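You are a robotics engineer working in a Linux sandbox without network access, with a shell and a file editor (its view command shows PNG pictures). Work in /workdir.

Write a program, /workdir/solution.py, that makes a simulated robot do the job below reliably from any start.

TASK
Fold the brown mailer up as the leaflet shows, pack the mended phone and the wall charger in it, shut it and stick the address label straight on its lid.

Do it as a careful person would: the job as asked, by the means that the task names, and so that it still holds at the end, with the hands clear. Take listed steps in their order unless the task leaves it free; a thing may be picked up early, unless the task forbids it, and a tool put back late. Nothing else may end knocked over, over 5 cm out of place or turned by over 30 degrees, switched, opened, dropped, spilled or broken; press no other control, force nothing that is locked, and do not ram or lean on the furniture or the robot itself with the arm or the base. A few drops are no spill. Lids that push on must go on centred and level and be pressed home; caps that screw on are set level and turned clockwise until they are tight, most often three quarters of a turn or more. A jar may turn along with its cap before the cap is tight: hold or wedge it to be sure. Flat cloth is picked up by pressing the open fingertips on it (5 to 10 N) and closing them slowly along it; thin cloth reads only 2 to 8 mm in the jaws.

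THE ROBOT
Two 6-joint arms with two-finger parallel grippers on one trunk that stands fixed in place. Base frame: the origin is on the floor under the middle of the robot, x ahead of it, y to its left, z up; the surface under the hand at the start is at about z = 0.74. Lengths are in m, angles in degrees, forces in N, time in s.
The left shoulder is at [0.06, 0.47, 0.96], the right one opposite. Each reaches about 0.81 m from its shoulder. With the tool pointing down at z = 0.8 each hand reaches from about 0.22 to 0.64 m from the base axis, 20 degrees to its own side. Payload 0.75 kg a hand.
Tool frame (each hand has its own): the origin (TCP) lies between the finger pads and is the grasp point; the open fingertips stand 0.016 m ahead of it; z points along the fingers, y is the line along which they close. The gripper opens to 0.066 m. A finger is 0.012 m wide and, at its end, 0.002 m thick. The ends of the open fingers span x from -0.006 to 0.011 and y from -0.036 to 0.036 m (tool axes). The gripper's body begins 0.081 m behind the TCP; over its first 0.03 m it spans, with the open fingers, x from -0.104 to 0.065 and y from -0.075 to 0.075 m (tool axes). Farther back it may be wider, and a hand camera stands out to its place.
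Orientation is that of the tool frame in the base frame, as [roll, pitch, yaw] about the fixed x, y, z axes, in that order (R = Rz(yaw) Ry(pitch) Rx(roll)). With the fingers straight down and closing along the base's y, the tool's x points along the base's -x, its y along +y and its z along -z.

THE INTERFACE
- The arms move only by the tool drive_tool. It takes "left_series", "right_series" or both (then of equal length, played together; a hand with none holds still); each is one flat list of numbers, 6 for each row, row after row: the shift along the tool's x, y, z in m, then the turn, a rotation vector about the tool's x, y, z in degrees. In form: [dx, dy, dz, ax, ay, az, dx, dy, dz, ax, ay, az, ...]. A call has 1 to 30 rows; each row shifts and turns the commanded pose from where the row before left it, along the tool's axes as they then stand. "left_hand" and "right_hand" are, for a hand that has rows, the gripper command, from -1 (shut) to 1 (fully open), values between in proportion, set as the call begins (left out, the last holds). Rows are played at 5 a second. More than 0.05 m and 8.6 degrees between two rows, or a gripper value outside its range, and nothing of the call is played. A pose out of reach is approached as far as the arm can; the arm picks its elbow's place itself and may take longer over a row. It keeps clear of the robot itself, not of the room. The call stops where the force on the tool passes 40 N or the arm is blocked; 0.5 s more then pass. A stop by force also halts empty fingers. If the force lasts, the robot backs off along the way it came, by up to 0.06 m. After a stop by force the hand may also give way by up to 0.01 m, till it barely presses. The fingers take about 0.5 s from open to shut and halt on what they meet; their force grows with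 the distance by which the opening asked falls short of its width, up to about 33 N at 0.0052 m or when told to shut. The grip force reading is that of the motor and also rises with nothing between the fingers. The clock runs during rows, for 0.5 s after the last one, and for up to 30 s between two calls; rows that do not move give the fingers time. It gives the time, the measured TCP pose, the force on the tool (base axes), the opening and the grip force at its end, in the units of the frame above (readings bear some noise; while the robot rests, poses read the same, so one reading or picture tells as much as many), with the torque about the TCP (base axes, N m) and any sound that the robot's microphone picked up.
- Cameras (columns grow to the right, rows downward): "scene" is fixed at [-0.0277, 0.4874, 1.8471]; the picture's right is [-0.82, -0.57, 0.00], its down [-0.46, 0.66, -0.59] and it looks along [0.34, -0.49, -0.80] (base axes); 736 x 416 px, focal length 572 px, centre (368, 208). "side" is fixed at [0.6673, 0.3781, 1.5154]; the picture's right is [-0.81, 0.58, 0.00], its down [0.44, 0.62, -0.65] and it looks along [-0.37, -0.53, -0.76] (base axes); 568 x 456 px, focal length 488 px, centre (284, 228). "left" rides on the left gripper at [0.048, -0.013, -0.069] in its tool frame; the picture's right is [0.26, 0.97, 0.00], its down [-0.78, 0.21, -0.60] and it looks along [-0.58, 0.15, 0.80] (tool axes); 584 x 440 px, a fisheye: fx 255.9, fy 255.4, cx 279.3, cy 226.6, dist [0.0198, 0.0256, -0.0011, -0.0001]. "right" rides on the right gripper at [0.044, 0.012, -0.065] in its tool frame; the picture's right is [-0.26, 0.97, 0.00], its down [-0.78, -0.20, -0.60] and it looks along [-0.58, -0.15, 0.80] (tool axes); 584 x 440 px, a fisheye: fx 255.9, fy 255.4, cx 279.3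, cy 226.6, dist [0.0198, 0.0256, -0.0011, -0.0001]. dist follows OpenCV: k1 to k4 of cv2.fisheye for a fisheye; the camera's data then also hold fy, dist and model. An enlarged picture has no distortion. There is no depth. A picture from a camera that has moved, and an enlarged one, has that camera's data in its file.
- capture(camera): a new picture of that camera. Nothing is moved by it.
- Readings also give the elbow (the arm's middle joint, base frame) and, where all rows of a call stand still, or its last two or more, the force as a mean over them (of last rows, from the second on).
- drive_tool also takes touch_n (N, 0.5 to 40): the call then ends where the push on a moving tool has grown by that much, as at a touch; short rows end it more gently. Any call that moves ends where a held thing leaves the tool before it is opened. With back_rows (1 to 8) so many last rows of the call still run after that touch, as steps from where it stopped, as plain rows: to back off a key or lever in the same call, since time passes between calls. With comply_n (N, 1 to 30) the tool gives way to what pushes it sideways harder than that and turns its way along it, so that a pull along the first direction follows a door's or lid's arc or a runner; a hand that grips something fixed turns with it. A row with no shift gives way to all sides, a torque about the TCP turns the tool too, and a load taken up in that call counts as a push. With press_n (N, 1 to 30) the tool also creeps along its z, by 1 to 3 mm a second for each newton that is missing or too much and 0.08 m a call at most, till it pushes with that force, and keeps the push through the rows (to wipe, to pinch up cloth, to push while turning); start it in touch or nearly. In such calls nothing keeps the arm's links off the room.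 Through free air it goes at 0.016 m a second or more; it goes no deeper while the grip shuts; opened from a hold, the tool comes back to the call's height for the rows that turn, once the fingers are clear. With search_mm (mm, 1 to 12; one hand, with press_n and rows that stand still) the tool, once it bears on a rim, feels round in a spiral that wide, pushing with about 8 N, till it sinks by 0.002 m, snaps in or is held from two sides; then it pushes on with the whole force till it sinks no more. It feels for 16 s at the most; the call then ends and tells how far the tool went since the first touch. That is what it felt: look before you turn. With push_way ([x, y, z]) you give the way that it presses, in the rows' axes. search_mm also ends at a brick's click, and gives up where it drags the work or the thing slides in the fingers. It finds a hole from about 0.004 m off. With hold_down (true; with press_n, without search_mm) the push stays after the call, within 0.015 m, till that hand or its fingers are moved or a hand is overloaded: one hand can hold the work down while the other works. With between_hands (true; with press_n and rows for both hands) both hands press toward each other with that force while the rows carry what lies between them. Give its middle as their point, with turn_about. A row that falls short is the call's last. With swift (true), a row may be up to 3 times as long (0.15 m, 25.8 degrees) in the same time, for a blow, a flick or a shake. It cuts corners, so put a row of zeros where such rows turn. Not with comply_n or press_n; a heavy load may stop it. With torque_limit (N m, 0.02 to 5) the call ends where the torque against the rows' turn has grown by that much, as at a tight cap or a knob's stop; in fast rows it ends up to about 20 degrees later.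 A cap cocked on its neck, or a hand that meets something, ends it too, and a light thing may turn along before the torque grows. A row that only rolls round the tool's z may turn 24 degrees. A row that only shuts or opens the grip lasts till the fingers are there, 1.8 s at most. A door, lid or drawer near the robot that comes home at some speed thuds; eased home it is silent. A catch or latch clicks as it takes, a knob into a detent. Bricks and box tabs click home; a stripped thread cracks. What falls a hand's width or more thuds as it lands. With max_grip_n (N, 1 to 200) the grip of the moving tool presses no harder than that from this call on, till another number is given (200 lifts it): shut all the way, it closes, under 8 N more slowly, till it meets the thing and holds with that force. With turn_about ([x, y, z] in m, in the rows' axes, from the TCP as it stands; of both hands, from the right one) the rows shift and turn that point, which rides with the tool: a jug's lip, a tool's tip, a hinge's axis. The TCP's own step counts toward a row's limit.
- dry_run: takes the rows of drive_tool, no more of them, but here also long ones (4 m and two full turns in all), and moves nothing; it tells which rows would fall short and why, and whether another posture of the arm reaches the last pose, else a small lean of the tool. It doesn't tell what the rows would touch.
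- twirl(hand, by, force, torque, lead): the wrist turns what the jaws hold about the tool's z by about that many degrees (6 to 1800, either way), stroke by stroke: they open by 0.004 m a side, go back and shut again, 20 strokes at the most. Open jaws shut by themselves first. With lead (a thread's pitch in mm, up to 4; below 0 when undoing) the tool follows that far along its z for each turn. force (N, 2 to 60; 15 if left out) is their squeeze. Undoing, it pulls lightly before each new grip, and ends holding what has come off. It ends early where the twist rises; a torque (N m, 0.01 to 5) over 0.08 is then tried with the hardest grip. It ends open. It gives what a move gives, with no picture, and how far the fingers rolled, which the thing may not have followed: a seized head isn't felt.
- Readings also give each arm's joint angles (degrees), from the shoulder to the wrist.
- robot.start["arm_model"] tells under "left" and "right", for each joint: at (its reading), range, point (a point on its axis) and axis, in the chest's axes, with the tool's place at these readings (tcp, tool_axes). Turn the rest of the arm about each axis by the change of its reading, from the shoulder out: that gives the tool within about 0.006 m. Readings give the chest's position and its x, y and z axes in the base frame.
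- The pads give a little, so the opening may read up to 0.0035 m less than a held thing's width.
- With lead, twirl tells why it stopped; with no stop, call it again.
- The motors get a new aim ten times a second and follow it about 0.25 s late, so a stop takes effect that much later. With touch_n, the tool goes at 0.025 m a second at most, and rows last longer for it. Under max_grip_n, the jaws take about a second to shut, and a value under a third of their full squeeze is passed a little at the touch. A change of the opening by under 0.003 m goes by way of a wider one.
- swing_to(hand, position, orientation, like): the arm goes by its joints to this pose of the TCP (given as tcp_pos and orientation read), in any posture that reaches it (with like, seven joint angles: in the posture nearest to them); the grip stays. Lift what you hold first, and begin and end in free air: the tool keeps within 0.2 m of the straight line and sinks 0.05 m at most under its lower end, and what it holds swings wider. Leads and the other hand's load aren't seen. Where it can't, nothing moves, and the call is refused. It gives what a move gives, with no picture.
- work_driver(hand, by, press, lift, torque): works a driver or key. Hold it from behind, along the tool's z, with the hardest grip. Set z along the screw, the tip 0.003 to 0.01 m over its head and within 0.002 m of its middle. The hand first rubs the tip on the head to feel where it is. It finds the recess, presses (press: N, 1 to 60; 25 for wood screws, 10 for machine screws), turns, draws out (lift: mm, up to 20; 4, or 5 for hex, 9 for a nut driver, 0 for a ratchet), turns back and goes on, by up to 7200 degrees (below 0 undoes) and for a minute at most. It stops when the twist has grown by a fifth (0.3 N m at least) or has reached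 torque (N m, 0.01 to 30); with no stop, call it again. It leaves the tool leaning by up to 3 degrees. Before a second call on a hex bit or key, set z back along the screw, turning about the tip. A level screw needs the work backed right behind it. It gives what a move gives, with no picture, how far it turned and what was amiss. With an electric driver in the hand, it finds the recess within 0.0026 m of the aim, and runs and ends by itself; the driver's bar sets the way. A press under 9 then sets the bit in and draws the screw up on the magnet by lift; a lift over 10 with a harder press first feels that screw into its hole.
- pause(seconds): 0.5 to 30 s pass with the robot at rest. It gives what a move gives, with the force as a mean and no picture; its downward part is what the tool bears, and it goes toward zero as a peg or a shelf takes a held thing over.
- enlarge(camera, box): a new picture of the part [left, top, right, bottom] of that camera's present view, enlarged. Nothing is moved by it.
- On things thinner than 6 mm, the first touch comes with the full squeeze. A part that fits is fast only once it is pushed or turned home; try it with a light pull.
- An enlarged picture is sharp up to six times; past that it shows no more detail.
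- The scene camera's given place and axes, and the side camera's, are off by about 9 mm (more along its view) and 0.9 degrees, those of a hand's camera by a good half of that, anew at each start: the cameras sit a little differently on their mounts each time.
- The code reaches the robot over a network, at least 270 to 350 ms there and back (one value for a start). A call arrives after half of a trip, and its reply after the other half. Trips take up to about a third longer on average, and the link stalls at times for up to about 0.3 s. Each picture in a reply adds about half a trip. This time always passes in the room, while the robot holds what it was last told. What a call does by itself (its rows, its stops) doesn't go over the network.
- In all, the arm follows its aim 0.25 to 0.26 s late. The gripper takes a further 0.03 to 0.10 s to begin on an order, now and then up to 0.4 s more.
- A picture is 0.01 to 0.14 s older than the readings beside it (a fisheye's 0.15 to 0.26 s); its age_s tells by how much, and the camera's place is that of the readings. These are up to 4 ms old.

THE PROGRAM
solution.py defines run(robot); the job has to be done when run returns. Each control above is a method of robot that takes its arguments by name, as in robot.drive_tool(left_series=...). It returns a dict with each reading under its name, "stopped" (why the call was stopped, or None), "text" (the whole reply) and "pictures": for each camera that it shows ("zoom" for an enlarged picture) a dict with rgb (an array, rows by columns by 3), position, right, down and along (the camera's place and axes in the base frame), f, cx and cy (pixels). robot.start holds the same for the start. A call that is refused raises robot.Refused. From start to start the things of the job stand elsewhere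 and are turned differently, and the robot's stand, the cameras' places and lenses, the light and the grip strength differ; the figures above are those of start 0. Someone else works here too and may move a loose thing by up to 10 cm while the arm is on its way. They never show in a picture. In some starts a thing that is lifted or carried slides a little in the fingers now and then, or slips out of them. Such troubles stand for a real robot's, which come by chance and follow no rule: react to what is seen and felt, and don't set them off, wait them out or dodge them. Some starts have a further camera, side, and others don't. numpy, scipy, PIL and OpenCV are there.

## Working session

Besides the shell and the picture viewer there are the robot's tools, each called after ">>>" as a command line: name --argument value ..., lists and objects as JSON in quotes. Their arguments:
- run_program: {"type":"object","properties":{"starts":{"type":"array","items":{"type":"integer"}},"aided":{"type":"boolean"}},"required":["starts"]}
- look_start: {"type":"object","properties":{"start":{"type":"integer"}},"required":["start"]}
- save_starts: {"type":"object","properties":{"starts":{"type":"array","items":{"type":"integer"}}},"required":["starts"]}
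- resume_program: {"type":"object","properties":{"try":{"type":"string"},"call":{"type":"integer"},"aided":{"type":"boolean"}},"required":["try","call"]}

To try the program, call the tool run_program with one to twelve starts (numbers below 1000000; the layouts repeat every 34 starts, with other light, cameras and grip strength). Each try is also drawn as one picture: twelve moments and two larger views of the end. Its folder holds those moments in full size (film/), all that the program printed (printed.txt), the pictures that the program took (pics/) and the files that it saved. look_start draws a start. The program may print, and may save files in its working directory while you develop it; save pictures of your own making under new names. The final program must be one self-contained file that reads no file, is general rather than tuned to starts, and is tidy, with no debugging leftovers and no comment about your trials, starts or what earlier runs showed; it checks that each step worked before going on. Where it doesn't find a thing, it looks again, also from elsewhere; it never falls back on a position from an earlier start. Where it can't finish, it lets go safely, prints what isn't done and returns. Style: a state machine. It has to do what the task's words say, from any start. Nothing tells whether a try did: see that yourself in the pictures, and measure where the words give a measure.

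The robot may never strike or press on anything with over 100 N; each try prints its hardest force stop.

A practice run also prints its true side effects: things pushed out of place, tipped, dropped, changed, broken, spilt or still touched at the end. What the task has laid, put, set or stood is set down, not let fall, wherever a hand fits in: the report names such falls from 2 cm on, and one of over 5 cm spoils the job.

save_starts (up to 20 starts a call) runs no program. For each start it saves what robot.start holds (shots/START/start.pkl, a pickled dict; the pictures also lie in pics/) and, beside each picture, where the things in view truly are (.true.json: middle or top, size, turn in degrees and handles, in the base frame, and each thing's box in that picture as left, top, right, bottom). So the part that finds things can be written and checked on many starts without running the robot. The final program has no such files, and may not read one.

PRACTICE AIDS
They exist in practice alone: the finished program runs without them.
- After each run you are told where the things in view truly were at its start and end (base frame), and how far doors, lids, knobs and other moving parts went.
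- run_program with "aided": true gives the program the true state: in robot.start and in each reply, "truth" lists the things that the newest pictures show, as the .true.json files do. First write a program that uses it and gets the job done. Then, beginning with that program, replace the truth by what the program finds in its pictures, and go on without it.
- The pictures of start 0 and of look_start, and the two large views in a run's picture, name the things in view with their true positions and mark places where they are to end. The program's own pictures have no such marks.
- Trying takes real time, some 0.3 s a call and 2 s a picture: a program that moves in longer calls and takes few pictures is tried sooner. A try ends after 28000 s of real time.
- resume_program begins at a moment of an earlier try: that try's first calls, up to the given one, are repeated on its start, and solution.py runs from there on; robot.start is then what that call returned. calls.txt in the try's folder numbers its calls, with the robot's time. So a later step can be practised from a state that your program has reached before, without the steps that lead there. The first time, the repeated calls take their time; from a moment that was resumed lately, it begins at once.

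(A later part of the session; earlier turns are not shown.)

>>> run_program --starts '[28,29,31,32,33,48,57,60,45,44,58,64]' --aided true

```text
start 28: the program ran to its end; ended at 1987 s after 1343 calls; force stops 0; side effects: none; picture: runs/090_start28/film.png
truly, at the start (base frame, m): brown mailer middle [0.239, -0.154, 0.741], turned -100.0 degrees; mended phone middle [0.408, -0.379, 0.748], turned -121.0 degrees; brown mailer inside top [0.243, -0.155, 0.743], turned -100.0 degrees; wall charger middle [0.545, -0.272, 0.749], turned 22.0 degrees; address label middle [0.515, 0.225, 0.815], turned -112.0 degrees; brown mailer left wall top middle [0.265, -0.006, 0.741], turned to -0.0 degrees (shut 90.0, open 0.0); brown mailer left outer wall middle [0.26, -0.038, 0.741], turned to -0.0 degrees (shut 90.0, open 0.0); brown mailer left inner wall middle [0.271, 0.026, 0.741], turned to -0.0 degrees (shut 90.0, open 0.0); brown mailer left back ear middle [0.336, -0.063, 0.741], turned to 0.0 degrees (shut 90.0, open 0.0); brown mailer left front ear middle [0.179, -0.035, 0.741], turned to -0.0 degrees (shut 90.0, open 0.0); brown mailer left lid wing middle [0.414, -0.086, 0.741], turned to 0.0 degrees (shut 90.0, open 0.0); brown mailer back wall middle [0.319, -0.169, 0.741], turned to -0.0 degrees (shut 90.0, open 0.0); brown mailer right lid wing middle [0.379, -0.28, 0.741], turned to 0.0 degrees (shut 90.0, open 0.0); brown mailer front wall middle [0.159, -0.14, 0.741], turned to 0.0 degrees (shut 90.0, open 0.0); brown mailer right back ear middle [0.298, -0.274, 0.741], turned to 0.0 degrees (shut 90.0, open 0.0); brown mailer lid middle [0.397, -0.183, 0.741], turned to -0.0 degrees (shut 90.0, open 0.0)
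truly, at the end (base frame, m): brown mailer middle [0.419, -0.003, 0.741], turned -96.0 degrees; mended phone middle [0.421, -0.009, 0.751], turned -98.0 degrees; brown mailer inside top [0.423, -0.004, 0.743], turned -96.0 degrees; wall charger middle [0.419, -0.015, 0.768], turned -97.0 degrees; address label middle [0.418, -0.016, 0.8], turned -95.0 degrees; brown mailer right wall top middle [0.411, -0.088, 0.801], turned to 89.1 degrees (shut 90.0, open 0.0); brown mailer left wall top middle [0.427, 0.082, 0.801], turned to 89.2 degrees (shut 90.0, open 0.0); brown mailer right outer wall middle [0.41, -0.091, 0.771], turned to 89.5 degrees (shut 90.0, open 0.0); boot logger middle [0.465, 0.369, 0.788], turned -90.0 degrees; brown mailer left front ear middle [0.398, 0.084, 0.769], turned to 89.4 degrees (shut 90.0, open 0.0); brown mailer right front ear middle [0.382, -0.085, 0.769], turned to 89.4 degrees (shut 90.0, open 0.0); brown mailer right inner wall middle [0.411, -0.084, 0.772], turned to 90.2 degrees (shut 90.0, open 0.0); brown mailer right lid wing middle [0.418, -0.08, 0.777], turned to 90.0 degrees (shut 90.0, open 0.0); brown mailer left outer wall middle [0.427, 0.085, 0.771], turned to 89.5 degrees (shut 90.0, open 0.0); brown mailer right back ear middle [0.441, -0.091, 0.771], turned to 89.4 degrees (shut 90.0, open 0.0); brown mailer left inner wall middle [0.427, 0.078, 0.772], turned to 90.1 degrees (shut 90.0, open 0.0)
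truly, parts that move: brown mailer left wall top turns from 90 (shut) to 0 (open) degrees: -0 at the start, -0.9 to 98.8 on the way, 89.2 at the end; brown mailer left outer wall turns from 90 (shut) to 0 (open) degrees: -0 at the start, -0.9 to 90.5 on the way, 89.5 at the end; brown mailer left inner wall turns from 90 (shut) to 0 (open) degrees: -0 at the start, -0 to 108.4 on the way, 90.1 at the end; brown mailer left back ear turns from 90 (shut) to 0 (open) degrees: 0 at the start, -52 to 169.9 on the way, 89.4 at the end; brown mailer left front ear turns from 90 (shut) to 0 (open) degrees: -0 at the start, -36.1 to 146.2 on the way, 89.4 at the end; brown mailer left lid wing turns from 90 (shut) to 0 (open) degrees: 0 at the start, 0 to 172 on the way, 91.2 at the end; brown mailer back wall turns from 90 (shut) to 0 (open) degrees: -0 at the start, -0 to 155.1 on the way, 85.9 at the end; brown mailer right lid wing turns from 90 (shut) to 0 (open) degrees: 0 at the start, 0 to 171.2 on the way, 90 at the end

start 29: the program ran to its end; ended at 1623 s after 1028 calls; force stops 0; side effects: none; picture: runs/090_start29/film.png
truly, at the start (base frame, m): brown mailer middle [0.348, -0.023, 0.741], turned -84.0 degrees; mended phone middle [0.405, -0.279, 0.748], turned -131.0 degrees; brown mailer inside top [0.352, -0.022, 0.743], turned -84.0 degrees; wall charger middle [0.567, -0.271, 0.749], turned 137.0 degrees; address label middle [0.441, 0.298, 0.815], turned -117.0 degrees; brown mailer left front ear middle [0.258, 0.076, 0.741], turned to -0.0 degrees (shut 90.0, open 0.0); brown mailer right inner wall middle [0.367, -0.204, 0.741], turned to -0.0 degrees (shut 90.0, open 0.0); brown mailer left outer wall middle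 [0.336, 0.095, 0.741], turned to -0.0 degrees (shut 90.0, open 0.0); brown mailer left wall top middle [0.333, 0.127, 0.741], turned to -0.0 degrees (shut 90.0, open 0.0); brown mailer right wall top middle [0.364, -0.173, 0.741], turned to -0.0 degrees (shut 90.0, open 0.0); brown mailer left inner wall middle [0.329, 0.159, 0.741], turned to -0.0 degrees (shut 90.0, open 0.0); brown mailer right outer wall middle [0.36, -0.14, 0.741], turned to -0.0 degrees (shut 90.0, open 0.0); brown mailer front wall middle [0.268, -0.031, 0.741], turned to 0.0 degrees (shut 90.0, open 0.0); brown mailer left back ear middle [0.416, 0.093, 0.741], turned to 0.0 degrees (shut 90.0, open 0.0); brown mailer right front ear middle [0.28, -0.138, 0.741], turned to -0.0 degrees (shut 90.0, open 0.0); brown mailer right back ear middle [0.438, -0.121, 0.741], turned to 0.0 degrees (shut 90.0, open 0.0)
truly, at the end (base frame, m): brown mailer middle [0.423, -0.004, 0.741], turned -94.0 degrees; mended phone middle [0.421, -0.007, 0.751], turned -95.0 degrees; brown mailer inside top [0.427, -0.004, 0.743], turned -94.0 degrees; wall charger middle [0.421, -0.001, 0.768], turned 87.0 degrees; address label middle [0.424, -0.02, 0.799], turned -95.0 degrees; label feeder middle [0.482, 0.277, 0.777], turned -117.0 degrees; brown mailer right wall top middle [0.416, -0.089, 0.801], turned to 90.0 degrees (shut 90.0, open 0.0); brown mailer left wall top middle [0.43, 0.081, 0.801], turned to 89.6 degrees (shut 90.0, open 0.0); brown mailer right outer wall middle [0.416, -0.092, 0.771], turned to 89.5 degrees (shut 90.0, open 0.0); brown mailer right front ear middle [0.388, -0.086, 0.769], turned to 89.4 degrees (shut 90.0, open 0.0); brown mailer left front ear middle [0.401, 0.084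, 0.769], turned to 89.4 degrees (shut 90.0, open 0.0); brown mailer right inner wall middle [0.417, -0.085, 0.772], turned to 89.3 degrees (shut 90.0, open 0.0); brown mailer right lid wing middle [0.426, -0.081, 0.776], turned to 91.0 degrees (shut 90.0, open 0.0); brown mailer left outer wall middle [0.43, 0.085, 0.771], turned to 89.5 degrees (shut 90.0, open 0.0); brown mailer right back ear middle [0.449, -0.091, 0.772], turned to 89.4 degrees (shut 90.0, open 0.0); brown mailer left inner wall middle [0.429, 0.078, 0.772], turned to 89.7 degrees (shut 90.0, open 0.0)
truly, parts that move: brown mailer left front ear turns from 90 (shut) to 0 (open) degrees: -0 at the start, -42.6 to 145.2 on the way, 89.4 at the end; brown mailer right inner wall turns from 90 (shut) to 0 (open) degrees: -0 at the start, -0 to 110.5 on the way, 89.3 at the end; brown mailer left outer wall turns from 90 (shut) to 0 (open) degrees: -0 at the start, -0.8 to 90.4 on the way, 89.5 at the end; brown mailer left wall top turns from 90 (shut) to 0 (open) degrees: -0 at the start, -0.9 to 98.7 on the way, 89.6 at the end; brown mailer right wall top turns from 90 (shut) to 0 (open) degrees: -0 at the start, -0.3 to 99.4 on the way, 90 at the end; brown mailer left inner wall turns from 90 (shut) to 0 (open) degrees: -0 at the start, -0 to 110.4 on the way, 89.7 at the end; brown mailer right outer wall turns from 90 (shut) to 0 (open) degrees: -0 at the start, -1.3 to 90.4 on the way, 89.5 at the end; brown mailer front wall turns from 90 (shut) to 0 (open) degrees: 0 at the start, 0 to 151.1 on the way, 91.2 at the end

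start 31: the program ran to its end; ended at 1728 s after 1131 calls; force stops 0; side effects: none; picture: runs/090_start31/film.png
truly, at the start (base frame, m): brown mailer middle [0.346, -0.044, 0.741], turned -67.0 degrees; mended phone middle [0.53, -0.29, 0.748], turned 50.0 degrees; brown mailer inside top [0.35, -0.043, 0.743], turned -67.0 degrees; wall charger middle [0.593, -0.172, 0.749], turned -29.0 degrees; address label middle [0.47, 0.244, 0.815], turned -109.0 degrees; brown mailer right wall top middle [0.406, -0.183, 0.741], turned to -0.0 degrees (shut 90.0, open 0.0); brown mailer right outer wall middle [0.393, -0.153, 0.741], turned to -0.0 degrees (shut 90.0, open 0.0); brown mailer right inner wall middle [0.418, -0.212, 0.741], turned to -0.0 degrees (shut 90.0, open 0.0); brown mailer right front ear middle [0.315, -0.175, 0.741], turned to -0.0 degrees (shut 90.0, open 0.0); brown mailer right back ear middle [0.462, -0.112, 0.741], turned to 0.0 degrees (shut 90.0, open 0.0); brown mailer front wall middle [0.272, -0.076, 0.741], turned to 0.0 degrees (shut 90.0, open 0.0); brown mailer back wall middle [0.42, -0.012, 0.741], turned to -0.0 degrees (shut 90.0, open 0.0); brown mailer right lid wing middle [0.532, -0.071, 0.741], turned to 0.0 degrees (shut 90.0, open 0.0); brown mailer left wall top middle [0.286, 0.094, 0.741], turned to -0.0 degrees (shut 90.0, open 0.0); brown mailer left inner wall middle [0.273, 0.123, 0.741], turned to -0.0 degrees (shut 90.0, open 0.0); brown mailer left outer wall middle [0.299, 0.064, 0.741], turned to -0.0 degrees (shut 90.0, open 0.0)
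truly, at the end (base frame, m): brown mailer middle [0.402, -0.044, 0.741], turned -88.0 degrees; mended phone middle [0.402, -0.047, 0.751], turned 92.0 degrees; brown mailer inside top [0.406, -0.044, 0.743], turned -88.0 degrees; wall charger middle [0.402, -0.039, 0.768], turned 93.0 degrees; address label middle [0.402, -0.057, 0.8], turned -88.0 degrees; brown mailer right wall top middle [0.405, -0.129, 0.801], turned to 88.8 degrees (shut 90.0, open 0.0); brown mailer left wall top middle [0.399, 0.041, 0.801], turned to 89.5 degrees (shut 90.0, open 0.0); label feeder middle [0.514, 0.228, 0.777], turned -109.0 degrees; brown mailer right outer wall middle [0.405, -0.132, 0.771], turned to 89.5 degrees (shut 90.0, open 0.0); brown mailer right front ear middle [0.376, -0.13, 0.77], turned to 89.4 degrees (shut 90.0, open 0.0); brown mailer right lid wing middle [0.407, -0.12, 0.777], turned to 90.9 degrees (shut 90.0, open 0.0); brown mailer right inner wall middle [0.405, -0.125, 0.772], turned to 90.5 degrees (shut 90.0, open 0.0); brown mailer left outer wall middle [0.399, 0.045, 0.771], turned to 89.5 degrees (shut 90.0, open 0.0); brown mailer right back ear middle [0.434, -0.128, 0.77], turned to 89.4 degrees (shut 90.0, open 0.0); brown mailer left lid wing middle [0.402, 0.033, 0.777], turned to 91.4 degrees (shut 90.0, open 0.0); brown mailer left front ear middle [0.37, 0.04, 0.77], turned to 89.4 degrees (shut 90.0, open 0.0)
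truly, parts that move: brown mailer right wall top turns from 90 (shut) to 0 (open) degrees: -0 at the start, -0 to 99 on the way, 88.8 at the end; brown mailer right outer wall turns from 90 (shut) to 0 (open) degrees: -0 at the start, -1.7 to 90.5 on the way, 89.5 at the end; brown mailer right inner wall turns from 90 (shut) to 0 (open) degrees: -0 at the start, -0 to 110.4 on the way, 90.5 at the end; brown mailer right front ear turns from 90 (shut) to 0 (open) degrees: -0 at the start, -24.9 to 149.6 on the way, 89.4 at the end; brown mailer right back ear turns from 90 (shut) to 0 (open) degrees: 0 at the start, -47.7 to 164.5 on the way, 89.4 at the end; brown mailer front wall turns from 90 (shut) to 0 (open) degrees: 0 at the start, 0 to 146 on the way, 90.1 at the end; brown mailer back wall turns from 90 (shut) to 0 (open) degrees: -0 at the start, -0 to 154.3 on the way, 90 at the end; brown mailer right lid wing turns from 90 (shut) to 0 (open) degrees: 0 at the start, 0 to 172 on the way, 90.9 at the end

start 32: the program ran to its end; ended at 661 s after 443 calls; force stops 0; side effects: none; picture: runs/090_start32/film.png
truly, at the start (base frame, m): brown mailer middle [0.322, 0.082, 0.741], turned -68.0 degrees; mended phone middle [0.328, -0.198, 0.748], turned 121.0 degrees; brown mailer inside top [0.326, 0.084, 0.743], turned -68.0 degrees; wall charger middle [0.526, -0.126, 0.749], turned 10.0 degrees; address label middle [0.471, 0.284, 0.815], turned -55.0 degrees; brown mailer left back ear middle [0.356, 0.212, 0.742], turned to 0.0 degrees (shut 90.0, open 0.0); brown mailer left lid wing middle [0.434, 0.234, 0.742], turned to 0.0 degrees (shut 90.0, open 0.0); brown mailer left outer wall middle [0.278, 0.192, 0.742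], turned to 0.0 degrees (shut 90.0, open 0.0); brown mailer back wall middle [0.398, 0.113, 0.742], turned to -0.0 degrees (shut 90.0, open 0.0); brown mailer left wall top middle [0.266, 0.222, 0.742], turned to -0.0 degrees (shut 90.0, open 0.0); brown mailer lid middle [0.471, 0.142, 0.741], turned to -0.0 degrees (shut 90.0, open 0.0); brown mailer left inner wall middle [0.254, 0.252, 0.742], turned to -0.0 degrees (shut 90.0, open 0.0); label feeder middle [0.508, 0.311, 0.777], turned -55.0 degrees; brown mailer left front ear middle [0.208, 0.152, 0.741], turned to -0.0 degrees (shut 90.0, open 0.0); brown mailer tuck flap middle [0.541, 0.171, 0.741], turned to 0.0 degrees (shut 90.0, open 0.0); brown mailer front wall middle [0.248, 0.052, 0.741], turned to 0.0 degrees (shut 90.0, open 0.0)
truly, at the end (base frame, m): brown mailer middle [0.354, -0.033, 0.763], turned -46.0 degrees; mended phone middle [0.275, -0.221, 0.748], turned -180.0 degrees; brown mailer inside top [0.357, -0.03, 0.763], turned -46.0 degrees; wall charger middle [0.25, -0.136, 0.749], turned 150.0 degrees; address label middle [0.471, 0.284, 0.815], turned -55.0 degrees; brown mailer right front ear middle [0.397, -0.14, 0.812], turned to -13.5 degrees (shut 90.0, open 0.0); brown mailer right outer wall middle [0.436, -0.118, 0.763], turned to 0.0 degrees (shut 90.0, open 0.0); brown mailer front wall middle [0.326, -0.059, 0.812], turned to 82.9 degrees (shut 90.0, open 0.0); brown mailer right wall top middle [0.459, -0.141, 0.763], turned to 0.6 degrees (shut 90.0, open 0.0); brown mailer right back ear middle [0.483, -0.058, 0.742], turned to 1.0 degrees (shut 90.0, open 0.0); brown mailer back wall middle [0.41, 0.021, 0.742], turned to 24.1 degrees (shut 90.0, open 0.0); brown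 mailer right inner wall middle [0.481, -0.164, 0.763], turned to -0.0 degrees (shut 90.0, open 0.0); brown mailer right lid wing middle [0.535, 0.005, 0.742], turned to 0.9 degrees (shut 90.0, open 0.0); brown mailer lid middle [0.467, 0.076, 0.742], turned to -0.4 degrees (shut 90.0, open 0.0); brown mailer left front ear middle [0.248, 0.014, 0.812], turned to -13.5 degrees (shut 90.0, open 0.0); brown mailer left outer wall middle [0.272, 0.052, 0.763], turned to 0.0 degrees (shut 90.0, open 0.0)
truly, parts that move: brown mailer left back ear turns from 90 (shut) to 0 (open) degrees: 0 at the start, -0.2 to 0.2 on the way, 0.1 at the end; brown mailer left lid wing turns from 90 (shut) to 0 (open) degrees: 0 at the start, 0 to 0.5 on the way, 0.5 at the end; brown mailer left outer wall turns from 90 (shut) to 0 (open) degrees: 0 at the start, -1.6 to 0.8 on the way, 0 at the end; brown mailer back wall turns from 90 (shut) to 0 (open) degrees: -0 at the start, -0 to 65.8 on the way, 24.1 at the end; brown mailer left wall top turns from 90 (shut) to 0 (open) degrees: -0 at the start, -0 to 1 on the way, 0.6 at the end; brown mailer lid turns from 90 (shut) to 0 (open) degrees: -0 at the start, -0.6 to 3.5 on the way, -0.4 at the end; brown mailer left inner wall turns from 90 (shut) to 0 (open) degrees: -0 at the start, -0 to 0.6 on the way, 0.5 at the end; brown mailer left front ear turns from 90 (shut) to 0 (open) degrees: -0 at the start, -31.2 to 0.6 on the way, -13.5 at the end

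start 33: the program ran to its end; ended at 1816 s after 1158 calls; force stops 1, the hardest at 40 N; side effects: none; picture: runs/090_start33/film.png
truly, at the start (base frame, m): brown mailer middle [0.29, -0.122, 0.741], turned -105.0 degrees; mended phone middle [0.423, -0.327, 0.748], turned -154.0 degrees; brown mailer inside top [0.294, -0.123, 0.743], turned -105.0 degrees; wall charger middle [0.607, -0.334, 0.749], turned 57.0 degrees; address label middle [0.413, 0.18, 0.815], turned -81.0 degrees; brown mailer left inner wall middle [0.339, 0.054, 0.741], turned to -0.0 degrees (shut 90.0, open 0.0); brown mailer left wall top middle [0.33, 0.023, 0.741], turned to -0.0 degrees (shut 90.0, open 0.0); brown mailer left outer wall middle [0.321, -0.008, 0.741], turned to -0.0 degrees (shut 90.0, open 0.0); brown mailer left back ear middle [0.395, -0.04, 0.741], turned to 0.0 degrees (shut 90.0, open 0.0); brown mailer left front ear middle [0.242, 0.003, 0.741], turned to -0.0 degrees (shut 90.0, open 0.0); label feeder middle [0.459, 0.188, 0.777], turned -81.0 degrees; brown mailer right lid wing middle [0.419, -0.26, 0.741], turned to 0.0 degrees (shut 90.0, open 0.0); brown mailer right back ear middle [0.338, -0.247, 0.741], turned to 0.0 degrees (shut 90.0, open 0.0); brown mailer right inner wall middle [0.242, -0.298, 0.741], turned to -0.0 degrees (shut 90.0, open 0.0); brown mailer right wall top middle [0.25, -0.267, 0.741], turned to -0.0 degrees (shut 90.0, open 0.0); brown mailer left lid wing middle [0.471, -0.07, 0.741], turned to 0.0 degrees (shut 90.0, open 0.0)
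truly, at the end (base frame, m): brown mailer middle [0.39, -0.038, 0.741], turned -87.0 degrees; mended phone middle [0.388, -0.041, 0.751], turned -87.0 degrees; brown mailer inside top [0.394, -0.037, 0.743], turned -87.0 degrees; wall charger middle [0.39, -0.031, 0.768], turned 94.0 degrees; address label middle [0.393, -0.049, 0.8], turned -87.0 degrees; label feeder middle [0.459, 0.187, 0.777], turned -81.0 degrees; brown mailer right wall top middle [0.394, -0.123, 0.801], turned to 90.0 degrees (shut 90.0, open 0.0); brown mailer left wall top middle [0.385, 0.048, 0.801], turned to 89.8 degrees (shut 90.0, open 0.0); brown mailer right outer wall middle [0.395, -0.126, 0.771], turned to 89.5 degrees (shut 90.0, open 0.0); brown mailer left outer wall middle [0.385, 0.051, 0.771], turned to 89.5 degrees (shut 90.0, open 0.0); brown mailer right front ear middle [0.366, -0.124, 0.769], turned to 89.4 degrees (shut 90.0, open 0.0); brown mailer left lid wing middle [0.393, 0.04, 0.777], turned to 89.8 degrees (shut 90.0, open 0.0); brown mailer right inner wall middle [0.394, -0.119, 0.772], turned to 89.3 degrees (shut 90.0, open 0.0); brown mailer left back ear middle [0.416, 0.049, 0.771], turned to 89.4 degrees (shut 90.0, open 0.0); brown mailer left inner wall middle [0.385, 0.044, 0.772], turned to 89.5 degrees (shut 90.0, open 0.0); brown mailer right lid wing middle [0.401, -0.113, 0.777], turned to 92.8 degrees (shut 90.0, open 0.0)
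truly, parts that move: brown mailer left inner wall turns from 90 (shut) to 0 (open) degrees: -0 at the start, -0 to 110.2 on the way, 89.5 at the end; brown mailer left wall top turns from 90 (shut) to 0 (open) degrees: -0 at the start, -0.9 to 99.2 on the way, 89.8 at the end; brown mailer left outer wall turns from 90 (shut) to 0 (open) degrees: -0 at the start, -0.9 to 90.4 on the way, 89.5 at the end; brown mailer left back ear turns from 90 (shut) to 0 (open) degrees: 0 at the start, -57.9 to 171.5 on the way, 89.4 at the end; brown mailer left front ear turns from 90 (shut) to 0 (open) degrees: -0 at the start, -37.8 to 145.1 on the way, 89.4 at the end; brown mailer right lid wing turns from 90 (shut) to 0 (open) degrees: 0 at the start, 0 to 172 on the way, 92.8 at the end; brown mailer right back ear turns from 90 (shut) to 0 (open) degrees: 0 at the start, -57.9 to 169 on the way, 89.4 at the end; brown mailer right inner wall turns from 90 (shut) to 0 (open) degrees: -0 at the start, -0 to 110.5 on the way, 89.3 at the end

start 48: the program ran to its end; ended at 1765 s after 1165 calls; force stops 0; side effects: none; picture: runs/090_start48/film.png
truly, at the start (base frame, m): brown mailer middle [0.258, -0.043, 0.741], turned -64.0 degrees; mended phone middle [0.436, -0.263, 0.748], turned -8.0 degrees; brown mailer inside top [0.261, -0.041, 0.743], turned -64.0 degrees; wall charger middle [0.546, -0.189, 0.749], turned 106.0 degrees; address label middle [0.397, 0.292, 0.815], turned -104.0 degrees; brown mailer left lid wing middle [0.358, 0.117, 0.741], turned to 0.0 degrees (shut 90.0, open 0.0); brown mailer left back ear middle [0.281, 0.089, 0.741], turned to 0.0 degrees (shut 90.0, open 0.0); brown mailer right inner wall middle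 [0.339, -0.207, 0.741], turned to -0.0 degrees (shut 90.0, open 0.0); brown mailer right wall top middle [0.325, -0.178, 0.741], turned to -0.0 degrees (shut 90.0, open 0.0); brown mailer right outer wall middle [0.31, -0.149, 0.741], turned to -0.0 degrees (shut 90.0, open 0.0); brown mailer right back ear middle [0.377, -0.104, 0.741], turned to 0.0 degrees (shut 90.0, open 0.0); brown mailer lid middle [0.401, 0.028, 0.741], turned to -0.0 degrees (shut 90.0, open 0.0); brown mailer back wall middle [0.33, -0.007, 0.741], turned to -0.0 degrees (shut 90.0, open 0.0); brown mailer left outer wall middle [0.205, 0.063, 0.741], turned to -0.0 degrees (shut 90.0, open 0.0); brown mailer tuck flap middle [0.469, 0.062, 0.741], turned to -0.0 degrees (shut 90.0, open 0.0); brown mailer left wall top middle [0.19, 0.092, 0.741], turned to -0.0 degrees (shut 90.0, open 0.0)
truly, at the end (base frame, m): brown mailer middle [0.391, -0.06, 0.741], turned -89.0 degrees; mended phone middle [0.391, -0.064, 0.751], turned -89.0 degrees; brown mailer inside top [0.395, -0.06, 0.743], turned -89.0 degrees; wall charger middle [0.391, -0.067, 0.768], turned -90.0 degrees; address label middle [0.395, -0.074, 0.799], turned -88.0 degrees; brown mailer right wall top middle [0.393, -0.146, 0.801], turned to 89.8 degrees (shut 90.0, open 0.0); brown mailer left wall top middle [0.39, 0.025, 0.801], turned to 89.3 degrees (shut 90.0, open 0.0); label feeder middle [0.442, 0.281, 0.777], turned -104.0 degrees; brown mailer right outer wall middle [0.393, -0.149, 0.771], turned to 89.5 degrees (shut 90.0, open 0.0); brown mailer right front ear middle [0.365, -0.146, 0.769], turned to 89.4 degrees (shut 90.0, open 0.0); brown mailer right inner wall middle [0.393, -0.142, 0.772], turned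 to 89.5 degrees (shut 90.0, open 0.0); brown mailer right lid wing middle [0.402, -0.137, 0.776], turned to 89.4 degrees (shut 90.0, open 0.0); brown mailer right back ear middle [0.425, -0.145, 0.772], turned to 89.4 degrees (shut 90.0, open 0.0); brown mailer left outer wall middle [0.39, 0.028, 0.771], turned to 89.5 degrees (shut 90.0, open 0.0); brown mailer left lid wing middle [0.399, 0.017, 0.776], turned to 89.0 degrees (shut 90.0, open 0.0); brown mailer left inner wall middle [0.39, 0.021, 0.772], turned to 90.0 degrees (shut 90.0, open 0.0)
truly, parts that move: brown mailer left lid wing turns from 90 (shut) to 0 (open) degrees: 0 at the start, 0 to 168.1 on the way, 89 at the end; brown mailer left back ear turns from 90 (shut) to 0 (open) degrees: 0 at the start, -49.2 to 172 on the way, 89.4 at the end; brown mailer right inner wall turns from 90 (shut) to 0 (open) degrees: -0 at the start, -0 to 109.9 on the way, 89.5 at the end; brown mailer right wall top turns from 90 (shut) to 0 (open) degrees: -0 at the start, -1.3 to 99.4 on the way, 89.8 at the end; brown mailer right outer wall turns from 90 (shut) to 0 (open) degrees: -0 at the start, -2.4 to 90.4 on the way, 89.5 at the end; brown mailer right back ear turns from 90 (shut) to 0 (open) degrees: 0 at the start, -49.2 to 163.1 on the way, 89.4 at the end; brown mailer lid turns from 90 (shut) to 0 (open) degrees: -0 at the start, -49.9 to 99.1 on the way, 98.9 at the end; brown mailer back wall turns from 90 (shut) to 0 (open) degrees: -0 at the start, -0 to 154.6 on the way, 83.7 at the end

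start 57: the program ran to its end; ended at 1713 s after 1143 calls; force stops 0; side effects: none; picture: runs/090_start57/film.png
truly, at the start (base frame, m): brown mailer middle [0.349, -0.022, 0.741], turned -64.0 degrees; mended phone middle [0.435, -0.309, 0.748], turned 180.0 degrees; brown mailer inside top [0.352, -0.02, 0.743], turned -64.0 degrees; wall charger middle [0.546, -0.17, 0.749], turned -55.0 degrees; address label middle [0.523, 0.216, 0.815], turned -95.0 degrees; brown mailer right inner wall middle [0.428, -0.186, 0.741], turned to -0.0 degrees (shut 90.0, open 0.0); brown mailer right wall top middle [0.414, -0.158, 0.741], turned to -0.0 degrees (shut 90.0, open 0.0); brown mailer left wall top middle [0.283, 0.114, 0.741], turned to -0.0 degrees (shut 90.0, open 0.0); brown mailer left outer wall middle [0.298, 0.085, 0.741], turned to -0.0 degrees (shut 90.0, open 0.0); brown mailer right outer wall middle [0.4, -0.128, 0.741], turned to -0.0 degrees (shut 90.0, open 0.0); brown mailer left inner wall middle [0.27, 0.143, 0.741], turned to -0.0 degrees (shut 90.0, open 0.0); brown mailer left front ear middle [0.231, 0.041, 0.741], turned to -0.0 degrees (shut 90.0, open 0.0); brown mailer right front ear middle [0.324, -0.153, 0.741], turned to -0.0 degrees (shut 90.0, open 0.0); brown mailer left back ear middle [0.374, 0.11, 0.741], turned to 0.0 degrees (shut 90.0, open 0.0); brown mailer right back ear middle [0.467, -0.084, 0.741], turned to 0.0 degrees (shut 90.0, open 0.0); brown mailer front wall middle [0.276, -0.057, 0.741], turned to 0.0 degrees (shut 90.0, open 0.0)
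truly, at the end (base frame, m): brown mailer middle [0.391, -0.06, 0.741], turned -89.0 degrees; mended phone middle [0.391, -0.064, 0.751], turned 91.0 degrees; brown mailer inside top [0.395, -0.06, 0.743], turned -89.0 degrees; wall charger middle [0.392, -0.051, 0.768], turned 91.0 degrees; address label middle [0.388, -0.075, 0.8], turned -88.0 degrees; brown mailer right wall top middle [0.392, -0.145, 0.801], turned to 89.2 degrees (shut 90.0, open 0.0); brown mailer left wall top middle [0.389, 0.025, 0.801], turned to 90.2 degrees (shut 90.0, open 0.0); brown mailer right outer wall middle [0.392, -0.149, 0.771], turned to 89.5 degrees (shut 90.0, open 0.0); brown mailer left outer wall middle [0.389, 0.028, 0.771], turned to 89.5 degrees (shut 90.0, open 0.0); brown mailer right front ear middle [0.363, -0.146, 0.77], turned to 89.4 degrees (shut 90.0, open 0.0); brown mailer right lid wing middle [0.397, -0.137, 0.777], turned to 90.1 degrees (shut 90.0, open 0.0); brown mailer right inner wall middle [0.392, -0.142, 0.772], turned to 90.1 degrees (shut 90.0, open 0.0); brown mailer left lid wing middle [0.394, 0.017, 0.777], turned to 89.2 degrees (shut 90.0, open 0.0); brown mailer left front ear middle [0.36, 0.024, 0.77], turned to 89.4 degrees (shut 90.0, open 0.0); brown mailer left inner wall middle [0.389, 0.021, 0.772], turned to 89.1 degrees (shut 90.0, open 0.0); brown mailer right back ear middle [0.423, -0.145, 0.771], turned to 89.4 degrees (shut 90.0, open 0.0)
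truly, parts that move: brown mailer right inner wall turns from 90 (shut) to 0 (open) degrees: -0 at the start, -0 to 109.7 on the way, 90.1 at the end; brown mailer right wall top turns from 90 (shut) to 0 (open) degrees: -0 at the start, -0.2 to 98.4 on the way, 89.2 at the end; brown mailer left wall top turns from 90 (shut) to 0 (open) degrees: -0 at the start, -0.9 to 98.2 on the way, 90.2 at the end; brown mailer left outer wall turns from 90 (shut) to 0 (open) degrees: -0 at the start, -0.8 to 90.5 on the way, 89.5 at the end; brown mailer right outer wall turns from 90 (shut) to 0 (open) degrees: -0 at the start, -1.6 to 90.5 on the way, 89.5 at the end; brown mailer left inner wall turns from 90 (shut) to 0 (open) degrees: -0 at the start, -0 to 110.9 on the way, 89.1 at the end; brown mailer left front ear turns from 90 (shut) to 0 (open) degrees: -0 at the start, -32.2 to 146.6 on the way, 89.4 at the end; brown mailer right front ear turns from 90 (shut) to 0 (open) degrees: -0 at the start, -32.2 to 150.2 on the way, 89.4 at the end

start 60: the program ran to its end; ended at 1772 s after 1127 calls; force stops 0; side effects: none; picture: runs/090_start60/film.png
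truly, at the start (base frame, m): brown mailer middle [0.33, 0.104, 0.741], turned -72.0 degrees; mended phone middle [0.514, -0.165, 0.748], turned -127.0 degrees; brown mailer inside top [0.334, 0.106, 0.743], turned -72.0 degrees; wall charger middle [0.268, -0.194, 0.749], turned 112.0 degrees; address label middle [0.521, 0.394, 0.815], turned -109.0 degrees; brown mailer left outer wall middle [0.294, 0.217, 0.741], turned to -0.0 degrees (shut 90.0, open 0.0); brown mailer right front ear middle [0.287, -0.022, 0.741], turned to -0.0 degrees (shut 90.0, open 0.0); brown mailer left front ear middle [0.221, 0.182, 0.741], turned to -0.0 degrees (shut 90.0, open 0.0); brown mailer left back ear middle [0.373, 0.231, 0.741], turned to 0.0 degrees (shut 90.0, open 0.0); brown mailer left wall top middle [0.284, 0.248, 0.741], turned to -0.0 degrees (shut 90.0, open 0.0); brown mailer front wall middle [0.253, 0.08, 0.741], turned to 0.0 degrees (shut 90.0, open 0.0); brown mailer back wall middle [0.407, 0.129, 0.741], turned to -0.0 degrees (shut 90.0, open 0.0); brown mailer right wall top middle [0.376, -0.039, 0.741], turned to -0.0 degrees (shut 90.0, open 0.0); brown mailer right inner wall middle [0.386, -0.07, 0.741], turned to -0.0 degrees (shut 90.0, open 0.0); brown mailer left inner wall middle [0.274, 0.279, 0.741], turned to -0.0 degrees (shut 90.0, open 0.0); brown mailer right outer wall middle [0.366, -0.008, 0.741], turned to -0.0 degrees (shut 90.0, open 0.0)
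truly, at the end (base frame, m): brown mailer middle [0.408, -0.007, 0.741], turned -95.0 degrees; mended phone middle [0.408, -0.014, 0.751], turned -95.0 degrees; brown mailer inside top [0.412, -0.007, 0.743], turned -95.0 degrees; address label middle [0.407, -0.024, 0.8], turned -95.0 degrees; brown mailer left wall top middle [0.415, 0.078, 0.801], turned to 88.9 degrees (shut 90.0, open 0.0); brown mailer right wall top middle [0.4, -0.092, 0.801], turned to 89.2 degrees (shut 90.0, open 0.0); brown mailer left front ear middle [0.386, 0.08, 0.77], turned to 89.4 degrees (shut 90.0, open 0.0); brown mailer left outer wall middle [0.415, 0.081, 0.771], turned to 89.5 degrees (shut 90.0, open 0.0); brown mailer right outer wall middle [0.4, -0.095, 0.771], turned to 89.5 degrees (shut 90.0, open 0.0); brown mailer left inner wall middle [0.415, 0.074, 0.772], turned to 90.4 degrees (shut 90.0, open 0.0); brown mailer right lid wing middle [0.407, -0.084, 0.777], turned to 90.3 degrees (shut 90.0, open 0.0); brown mailer right front ear middle [0.371, -0.089, 0.77], turned to 89.4 degrees (shut 90.0, open 0.0); brown mailer left lid wing middle [0.421, 0.069, 0.777], turned to 89.0 degrees (shut 90.0, open 0.0); brown mailer right inner wall middle [0.4, -0.088, 0.772], turned to 90.1 degrees (shut 90.0, open 0.0); brown mailer right back ear middle [0.431, -0.095, 0.771], turned to 89.4 degrees (shut 90.0, open 0.0); brown mailer left back ear middle [0.446, 0.075, 0.771], turned to 89.4 degrees (shut 90.0, open 0.0)
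truly, parts that move: brown mailer left outer wall turns from 90 (shut) to 0 (open) degrees: -0 at the start, -2 to 90.4 on the way, 89.5 at the end; brown mailer right front ear turns from 90 (shut) to 0 (open) degrees: -0 at the start, -30.8 to 153.4 on the way, 89.4 at the end; brown mailer left front ear turns from 90 (shut) to 0 (open) degrees: -0 at the start, -30.8 to 153 on the way, 89.4 at the end; brown mailer left back ear turns from 90 (shut) to 0 (open) degrees: 0 at the start, -51.1 to 172 on the way, 89.4 at the end; brown mailer left wall top turns from 90 (shut) to 0 (open) degrees: -0 at the start, -1 to 98.6 on the way, 88.9 at the end; brown mailer front wall turns from 90 (shut) to 0 (open) degrees: 0 at the start, 0 to 148.1 on the way, 88.9 at the end; brown mailer back wall turns from 90 (shut) to 0 (open) degrees: -0 at the start, -0 to 155.2 on the way, 86 at the end; brown mailer right wall top turns from 90 (shut) to 0 (open) degrees: -0 at the start, -0 to 99.3 on the way, 89.2 at the end

start 45: the program ran to its end; ended at 1732 s after 1166 calls; force stops 0; side effects: none; picture: runs/090_start45/film.png
truly, at the start (base frame, m): brown mailer middle [0.342, 0.056, 0.741], turned -122.0 degrees; mended phone middle [0.316, -0.169, 0.748], turned -169.0 degrees; brown mailer inside top [0.346, 0.054, 0.743], turned -122.0 degrees; wall charger middle [0.52, -0.215, 0.749], turned 89.0 degrees; address label middle [0.522, 0.369, 0.815], turned -91.0 degrees; brown mailer left front ear middle [0.332, 0.189, 0.741], turned to -0.0 degrees (shut 90.0, open 0.0); brown mailer left outer wall middle [0.405, 0.156, 0.741], turned to -0.0 degrees (shut 90.0, open 0.0); brown mailer left wall top middle [0.422, 0.184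, 0.741], turned to -0.0 degrees (shut 90.0, open 0.0); brown mailer left inner wall middle [0.439, 0.211, 0.741], turned to -0.0 degrees (shut 90.0, open 0.0); brown mailer front wall middle [0.274, 0.099, 0.741], turned to 0.0 degrees (shut 90.0, open 0.0); brown mailer left back ear middle [0.467, 0.105, 0.741], turned to 0.0 degrees (shut 90.0, open 0.0); brown mailer back wall middle [0.411, 0.013, 0.741], turned to -0.0 degrees (shut 90.0, open 0.0); brown mailer right back ear middle [0.353, -0.077, 0.741], turned to 0.0 degrees (shut 90.0, open 0.0); brown mailer right inner wall middle [0.246, -0.099, 0.741], turned to -0.0 degrees (shut 90.0, open 0.0); brown mailer right wall top middle [0.262, -0.072, 0.741], turned to -0.0 degrees (shut 90.0, open 0.0); brown mailer right lid wing middle [0.426, -0.112, 0.741], turned to 0.0 degrees (shut 90.0, open 0.0)
truly, at the end (base frame, m): brown mailer middle [0.39, -0.014, 0.741], turned -88.0 degrees; mended phone middle [0.389, -0.015, 0.751], turned -89.0 degrees; brown mailer inside top [0.394, -0.014, 0.743], turned -88.0 degrees; wall charger middle [0.39, -0.005, 0.768], turned 91.0 degrees; address label middle [0.389, -0.03, 0.799], turned -88.0 degrees; brown mailer right wall top middle [0.393, -0.099, 0.801], turned to 88.6 degrees (shut 90.0, open 0.0); brown mailer left wall top middle [0.388, 0.071, 0.801], turned to 89.9 degrees (shut 90.0, open 0.0); brown mailer right outer wall middle [0.393, -0.102, 0.771], turned to 89.5 degrees (shut 90.0, open 0.0); brown mailer right front ear middle [0.363, -0.1, 0.77], turned to 89.4 degrees (shut 90.0, open 0.0); brown mailer left outer wall middle [0.388, 0.075, 0.771], turned to 89.5 degrees (shut 90.0, open 0.0); brown mailer right inner wall middle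 [0.393, -0.095, 0.772], turned to 90.7 degrees (shut 90.0, open 0.0); brown mailer right lid wing middle [0.4, -0.09, 0.777], turned to 90.7 degrees (shut 90.0, open 0.0); brown mailer left front ear middle [0.358, 0.07, 0.77], turned to 89.4 degrees (shut 90.0, open 0.0); brown mailer left lid wing middle [0.395, 0.063, 0.777], turned to 89.5 degrees (shut 90.0, open 0.0); brown mailer left inner wall middle [0.388, 0.067, 0.772], turned to 89.4 degrees (shut 90.0, open 0.0); brown mailer right back ear middle [0.424, -0.098, 0.771], turned to 89.4 degrees (shut 90.0, open 0.0)
truly, parts that move: brown mailer left front ear turns from 90 (shut) to 0 (open) degrees: -0 at the start, -35.6 to 146.4 on the way, 89.4 at the end; brown mailer left outer wall turns from 90 (shut) to 0 (open) degrees: -0 at the start, -1.5 to 90.4 on the way, 89.5 at the end; brown mailer left wall top turns from 90 (shut) to 0 (open) degrees: -0 at the start, -1.5 to 99.5 on the way, 89.9 at the end; brown mailer left inner wall turns from 90 (shut) to 0 (open) degrees: -0 at the start, -0 to 107.8 on the way, 89.4 at the end; brown mailer front wall turns from 90 (shut) to 0 (open) degrees: 0 at the start, 0 to 149.5 on the way, 89.1 at the end; brown mailer left back ear turns from 90 (shut) to 0 (open) degrees: 0 at the start, -57.9 to 168.6 on the way, 89.4 at the end; brown mailer back wall turns from 90 (shut) to 0 (open) degrees: -0 at the start, -0 to 156.9 on the way, 85.1 at the end; brown mailer right back ear turns from 90 (shut) to 0 (open) degrees: 0 at the start, -57.9 to 163.9 on the way, 89.4 at the end

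start 44: the program ran to its end; ended at 1788 s after 1138 calls; force stops 0; side effects: none; picture: runs/090_start44/film.png
truly, at the start (base frame, m): brown mailer middle [0.368, -0.037, 0.741], turned -118.0 degrees; mended phone middle [0.266, -0.357, 0.748], turned 131.0 degrees; brown mailer inside top [0.371, -0.039, 0.743], turned -118.0 degrees; wall charger middle [0.46, -0.309, 0.749], turned 10.0 degrees; address label middle [0.488, 0.237, 0.815], turned -113.0 degrees; brown mailer front wall middle [0.296, 0.0, 0.741], turned to 0.0 degrees (shut 90.0, open 0.0); brown mailer left front ear middle [0.347, 0.095, 0.741], turned to -0.0 degrees (shut 90.0, open 0.0); brown mailer left outer wall middle [0.422, 0.067, 0.741], turned to -0.0 degrees (shut 90.0, open 0.0); brown mailer left wall top middle [0.437, 0.097, 0.741], turned to -0.0 degrees (shut 90.0, open 0.0); brown mailer right front ear middle [0.247, -0.096, 0.741], turned to -0.0 degrees (shut 90.0, open 0.0); brown mailer right inner wall middle [0.283, -0.199, 0.741], turned to -0.0 degrees (shut 90.0, open 0.0); brown mailer right wall top middle [0.298, -0.171, 0.741], turned to -0.0 degrees (shut 90.0, open 0.0); brown mailer left inner wall middle [0.452, 0.125, 0.741], turned to -0.0 degrees (shut 90.0, open 0.0); brown mailer right back ear middle [0.389, -0.169, 0.741], turned to 0.0 degrees (shut 90.0, open 0.0); brown mailer right outer wall middle [0.313, -0.142, 0.741], turned to -0.0 degrees (shut 90.0, open 0.0); brown mailer back wall middle [0.44, -0.075, 0.741], turned to -0.0 degrees (shut 90.0, open 0.0)
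truly, at the end (base frame, m): brown mailer middle [0.417, -0.006, 0.741], turned -94.0 degrees; mended phone middle [0.415, -0.006, 0.751], turned 86.0 degrees; brown mailer inside top [0.421, -0.006, 0.743], turned -94.0 degrees; wall charger middle [0.414, -0.014, 0.768], turned -93.0 degrees; address label middle [0.417, -0.023, 0.799], turned -94.0 degrees; brown mailer right wall top middle [0.41, -0.091, 0.801], turned to 88.9 degrees (shut 90.0, open 0.0); brown mailer left wall top middle [0.423, 0.079, 0.801], turned to 90.3 degrees (shut 90.0, open 0.0); brown mailer left front ear middle [0.395, 0.081, 0.769], turned to 89.4 degrees (shut 90.0, open 0.0); brown mailer right outer wall middle [0.41, -0.094, 0.771], turned to 89.5 degrees (shut 90.0, open 0.0); label feeder middle [0.53, 0.219, 0.777], turned -113.0 degrees; brown mailer left outer wall middle [0.423, 0.082, 0.771], turned to 89.5 degrees (shut 90.0, open 0.0); boot logger middle [0.465, 0.369, 0.788], turned -90.0 degrees; brown mailer right front ear middle [0.382, -0.089, 0.769], turned to 89.4 degrees (shut 90.0, open 0.0); brown mailer right inner wall middle [0.411, -0.087, 0.772], turned to 90.4 degrees (shut 90.0, open 0.0); brown mailer left inner wall middle [0.423, 0.075, 0.772], turned to 89.0 degrees (shut 90.0, open 0.0); brown mailer right lid wing middle [0.42, -0.083, 0.776], turned to 91.1 degrees (shut 90.0, open 0.0)
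truly, parts that move: brown mailer front wall turns from 90 (shut) to 0 (open) degrees: 0 at the start, 0 to 149.1 on the way, 90.7 at the end; brown mailer left front ear turns from 90 (shut) to 0 (open) degrees: -0 at the start, -34.5 to 145 on the way, 89.4 at the end; brown mailer left outer wall turns from 90 (shut) to 0 (open) degrees: -0 at the start, -0.8 to 90.4 on the way, 89.5 at the end; brown mailer left wall top turns from 90 (shut) to 0 (open) degrees: -0 at the start, -1 to 98.8 on the way, 90.3 at the end; brown mailer right front ear turns from 90 (shut) to 0 (open) degrees: -0 at the start, -34.5 to 151.2 on the way, 89.4 at the end; brown mailer right inner wall turns from 90 (shut) to 0 (open) degrees: -0 at the start, -0 to 110.2 on the way, 90.4 at the end; brown mailer right wall top turns from 90 (shut) to 0 (open) degrees: -0 at the start, -0.2 to 99.7 on the way, 88.9 at the end; brown mailer left inner wall turns from 90 (shut) to 0 (open) degrees: -0 at the start, -0 to 107.7 on the way, 89 at the end

start 58: the program ran to its end; ended at 1788 s after 1168 calls; force stops 0; side effects: none; picture: runs/090_start58/film.png
truly, at the start (base frame, m): brown mailer middle [0.369, 0.116, 0.741], turned -75.0 degrees; mended phone middle [0.517, -0.171, 0.748], turned 97.0 degrees; brown mailer inside top [0.373, 0.117, 0.743], turned -75.0 degrees; wall charger middle [0.604, -0.118, 0.749], turned -90.0 degrees; address label middle [0.603, 0.337, 0.815], turned -87.0 degrees; brown mailer left outer wall middle [0.339, 0.229, 0.741], turned to -0.0 degrees (shut 90.0, open 0.0); brown mailer left wall top middle [0.33, 0.261, 0.741], turned to -0.0 degrees (shut 90.0, open 0.0); brown mailer left inner wall middle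 [0.322, 0.292, 0.741], turned to -0.0 degrees (shut 90.0, open 0.0); brown mailer left back ear middle [0.418, 0.24, 0.741], turned to 0.0 degrees (shut 90.0, open 0.0); brown mailer right front ear middle [0.32, -0.009, 0.741], turned to -0.0 degrees (shut 90.0, open 0.0); brown mailer left front ear middle [0.265, 0.199, 0.741], turned to -0.0 degrees (shut 90.0, open 0.0); brown mailer right inner wall middle [0.417, -0.061, 0.741], turned to -0.0 degrees (shut 90.0, open 0.0); brown mailer right wall top middle [0.409, -0.03, 0.741], turned to -0.0 degrees (shut 90.0, open 0.0); brown mailer right outer wall middle [0.4, 0.002, 0.741], turned to -0.0 degrees (shut 90.0, open 0.0); brown mailer back wall middle [0.448, 0.137, 0.741], turned to -0.0 degrees (shut 90.0, open 0.0); brown mailer front wall middle [0.291, 0.095, 0.741], turned to 0.0 degrees (shut 90.0, open 0.0)
truly, at the end (base frame, m): brown mailer middle [0.393, -0.028, 0.741], turned -90.0 degrees; brown mailer inside top [0.397, -0.028, 0.743], turned -90.0 degrees; wall charger middle [0.393, -0.037, 0.768], turned -89.0 degrees; address label middle [0.391, -0.045, 0.799], turned -89.0 degrees; brown mailer right wall top middle [0.394, -0.114, 0.801], turned to 88.6 degrees (shut 90.0, open 0.0); brown mailer left wall top middle [0.393, 0.057, 0.801], turned to 89.2 degrees (shut 90.0, open 0.0); brown mailer right outer wall middle [0.394, -0.117, 0.771], turned to 89.5 degrees (shut 90.0, open 0.0); brown mailer left outer wall middle [0.393, 0.06, 0.771], turned to 89.5 degrees (shut 90.0, open 0.0); brown mailer right front ear middle [0.365, -0.114, 0.769], turned to 89.4 degrees (shut 90.0, open 0.0); brown mailer right inner wall middle [0.394, -0.11, 0.772], turned to 90.7 degrees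 (shut 90.0, open 0.0); brown mailer right lid wing middle [0.4, -0.105, 0.777], turned to 91.4 degrees (shut 90.0, open 0.0); brown mailer left front ear middle [0.364, 0.057, 0.769], turned to 89.4 degrees (shut 90.0, open 0.0); brown mailer left lid wing middle [0.4, 0.049, 0.777], turned to 89.8 degrees (shut 90.0, open 0.0); brown mailer left inner wall middle [0.393, 0.053, 0.772], turned to 90.1 degrees (shut 90.0, open 0.0); brown mailer right back ear middle [0.425, -0.113, 0.771], turned to 89.4 degrees (shut 90.0, open 0.0); brown mailer left back ear middle [0.424, 0.057, 0.771], turned to 89.4 degrees (shut 90.0, open 0.0)
truly, parts that move: brown mailer left outer wall turns from 90 (shut) to 0 (open) degrees: -0 at the start, -1.3 to 90.5 on the way, 89.5 at the end; brown mailer left wall top turns from 90 (shut) to 0 (open) degrees: -0 at the start, -1.2 to 98.9 on the way, 89.2 at the end; brown mailer left inner wall turns from 90 (shut) to 0 (open) degrees: -0 at the start, -0 to 109.7 on the way, 90.1 at the end; brown mailer left back ear turns from 90 (shut) to 0 (open) degrees: 0 at the start, -47.6 to 172 on the way, 89.4 at the end; brown mailer right front ear turns from 90 (shut) to 0 (open) degrees: -0 at the start, -14 to 150.7 on the way, 89.4 at the end; brown mailer left front ear turns from 90 (shut) to 0 (open) degrees: -0 at the start, -14 to 150.1 on the way, 89.4 at the end; brown mailer right inner wall turns from 90 (shut) to 0 (open) degrees: -0 at the start, -0 to 110.6 on the way, 90.7 at the end; brown mailer right wall top turns from 90 (shut) to 0 (open) degrees: -0 at the start, -0 to 98.1 on the way, 88.6 at the end

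start 64: the program ran to its end; ended at 1961 s after 1268 calls; force stops 0; side effects: none; picture: runs/090_start64/film.png
truly, at the start (base frame, m): brown mailer middle [0.334, 0.017, 0.741], turned -121.0 degrees; mended phone middle [0.229, -0.25, 0.748], turned -76.0 degrees; brown mailer inside top [0.337, 0.014, 0.743], turned -121.0 degrees; wall charger middle [0.5, -0.245, 0.749], turned 91.0 degrees; address label middle [0.373, 0.344, 0.815], turned -89.0 degrees; brown mailer left front ear middle [0.321, 0.15, 0.741], turned to -0.0 degrees (shut 90.0, open 0.0); brown mailer left outer wall middle [0.395, 0.117, 0.741], turned to -0.0 degrees (shut 90.0, open 0.0); brown mailer left wall top middle [0.412, 0.145, 0.741], turned to -0.0 degrees (shut 90.0, open 0.0); brown mailer front wall middle [0.265, 0.058, 0.741], turned to 0.0 degrees (shut 90.0, open 0.0); brown mailer right back ear middle [0.346, -0.117, 0.741], turned to 0.0 degrees (shut 90.0, open 0.0); brown mailer left inner wall middle [0.428, 0.173, 0.741], turned to -0.0 degrees (shut 90.0, open 0.0); brown mailer right outer wall middle [0.272, -0.084, 0.741], turned to -0.0 degrees (shut 90.0, open 0.0); brown mailer left back ear middle [0.457, 0.067, 0.741], turned to 0.0 degrees (shut 90.0, open 0.0); brown mailer right wall top middle [0.255, -0.112, 0.741], turned to -0.0 degrees (shut 90.0, open 0.0); brown mailer right inner wall middle [0.239, -0.14, 0.741], turned to -0.0 degrees (shut 90.0, open 0.0); brown mailer right lid wing middle [0.42, -0.151, 0.741], turned to 0.0 degrees (shut 90.0, open 0.0)
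truly, at the end (base frame, m): brown mailer middle [0.394, -0.079, 0.741], turned -91.0 degrees; mended phone middle [0.396, -0.079, 0.751], turned -91.0 degrees; brown mailer inside top [0.398, -0.079, 0.743], turned -91.0 degrees; wall charger middle [0.395, -0.074, 0.768], turned 89.0 degrees; address label middle [0.393, -0.092, 0.8], turned -90.0 degrees; brown mailer right wall top middle [0.393, -0.164, 0.801], turned to 88.7 degrees (shut 90.0, open 0.0); brown mailer left wall top middle [0.396, 0.006, 0.801], turned to 88.7 degrees (shut 90.0, open 0.0); brown mailer right outer wall middle [0.393, -0.168, 0.771], turned to 89.5 degrees (shut 90.0, open 0.0); brown mailer right front ear middle [0.363, -0.164, 0.77], turned to 89.4 degrees (shut 90.0, open 0.0); brown mailer right lid wing middle [0.395, -0.156, 0.777], turned to 89.9 degrees (shut 90.0, open 0.0); brown mailer right inner wall middle [0.393, -0.161, 0.772], turned to 90.6 degrees (shut 90.0, open 0.0); brown mailer left outer wall middle [0.396, 0.009, 0.771], turned to 89.5 degrees (shut 90.0, open 0.0); brown mailer right back ear middle [0.422, -0.165, 0.77], turned to 89.4 degrees (shut 90.0, open 0.0); brown mailer left front ear middle [0.367, 0.007, 0.77], turned to 89.4 degrees (shut 90.0, open 0.0); brown mailer left lid wing middle [0.398, -0.002, 0.777], turned to 89.0 degrees (shut 90.0, open 0.0); brown mailer left inner wall middle [0.396, 0.002, 0.772], turned to 90.6 degrees (shut 90.0, open 0.0)
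truly, parts that move: brown mailer left front ear turns from 90 (shut) to 0 (open) degrees: -0 at the start, -34.3 to 147.4 on the way, 89.4 at the end; brown mailer left outer wall turns from 90 (shut) to 0 (open) degrees: -0 at the start, -1 to 90.5 on the way, 89.5 at the end; brown mailer left wall top turns from 90 (shut) to 0 (open) degrees: -0 at the start, -0.8 to 98.6 on the way, 88.7 at the end; brown mailer front wall turns from 90 (shut) to 0 (open) degrees: 0 at the start, 0 to 149 on the way, 89.1 at the end; brown mailer right back ear turns from 90 (shut) to 0 (open) degrees: 0 at the start, -61.3 to 162.4 on the way, 89.4 at the end; brown mailer left inner wall turns from 90 (shut) to 0 (open) degrees: -0 at the start, -0 to 109.8 on the way, 90.6 at the end; brown mailer right outer wall turns from 90 (shut) to 0 (open) degrees: -0 at the start, -1.5 to 90.4 on the way, 89.5 at the end; brown mailer left back ear turns from 90 (shut) to 0 (open) degrees: 0 at the start, -61.3 to 172 on the way, 89.4 at the end
```

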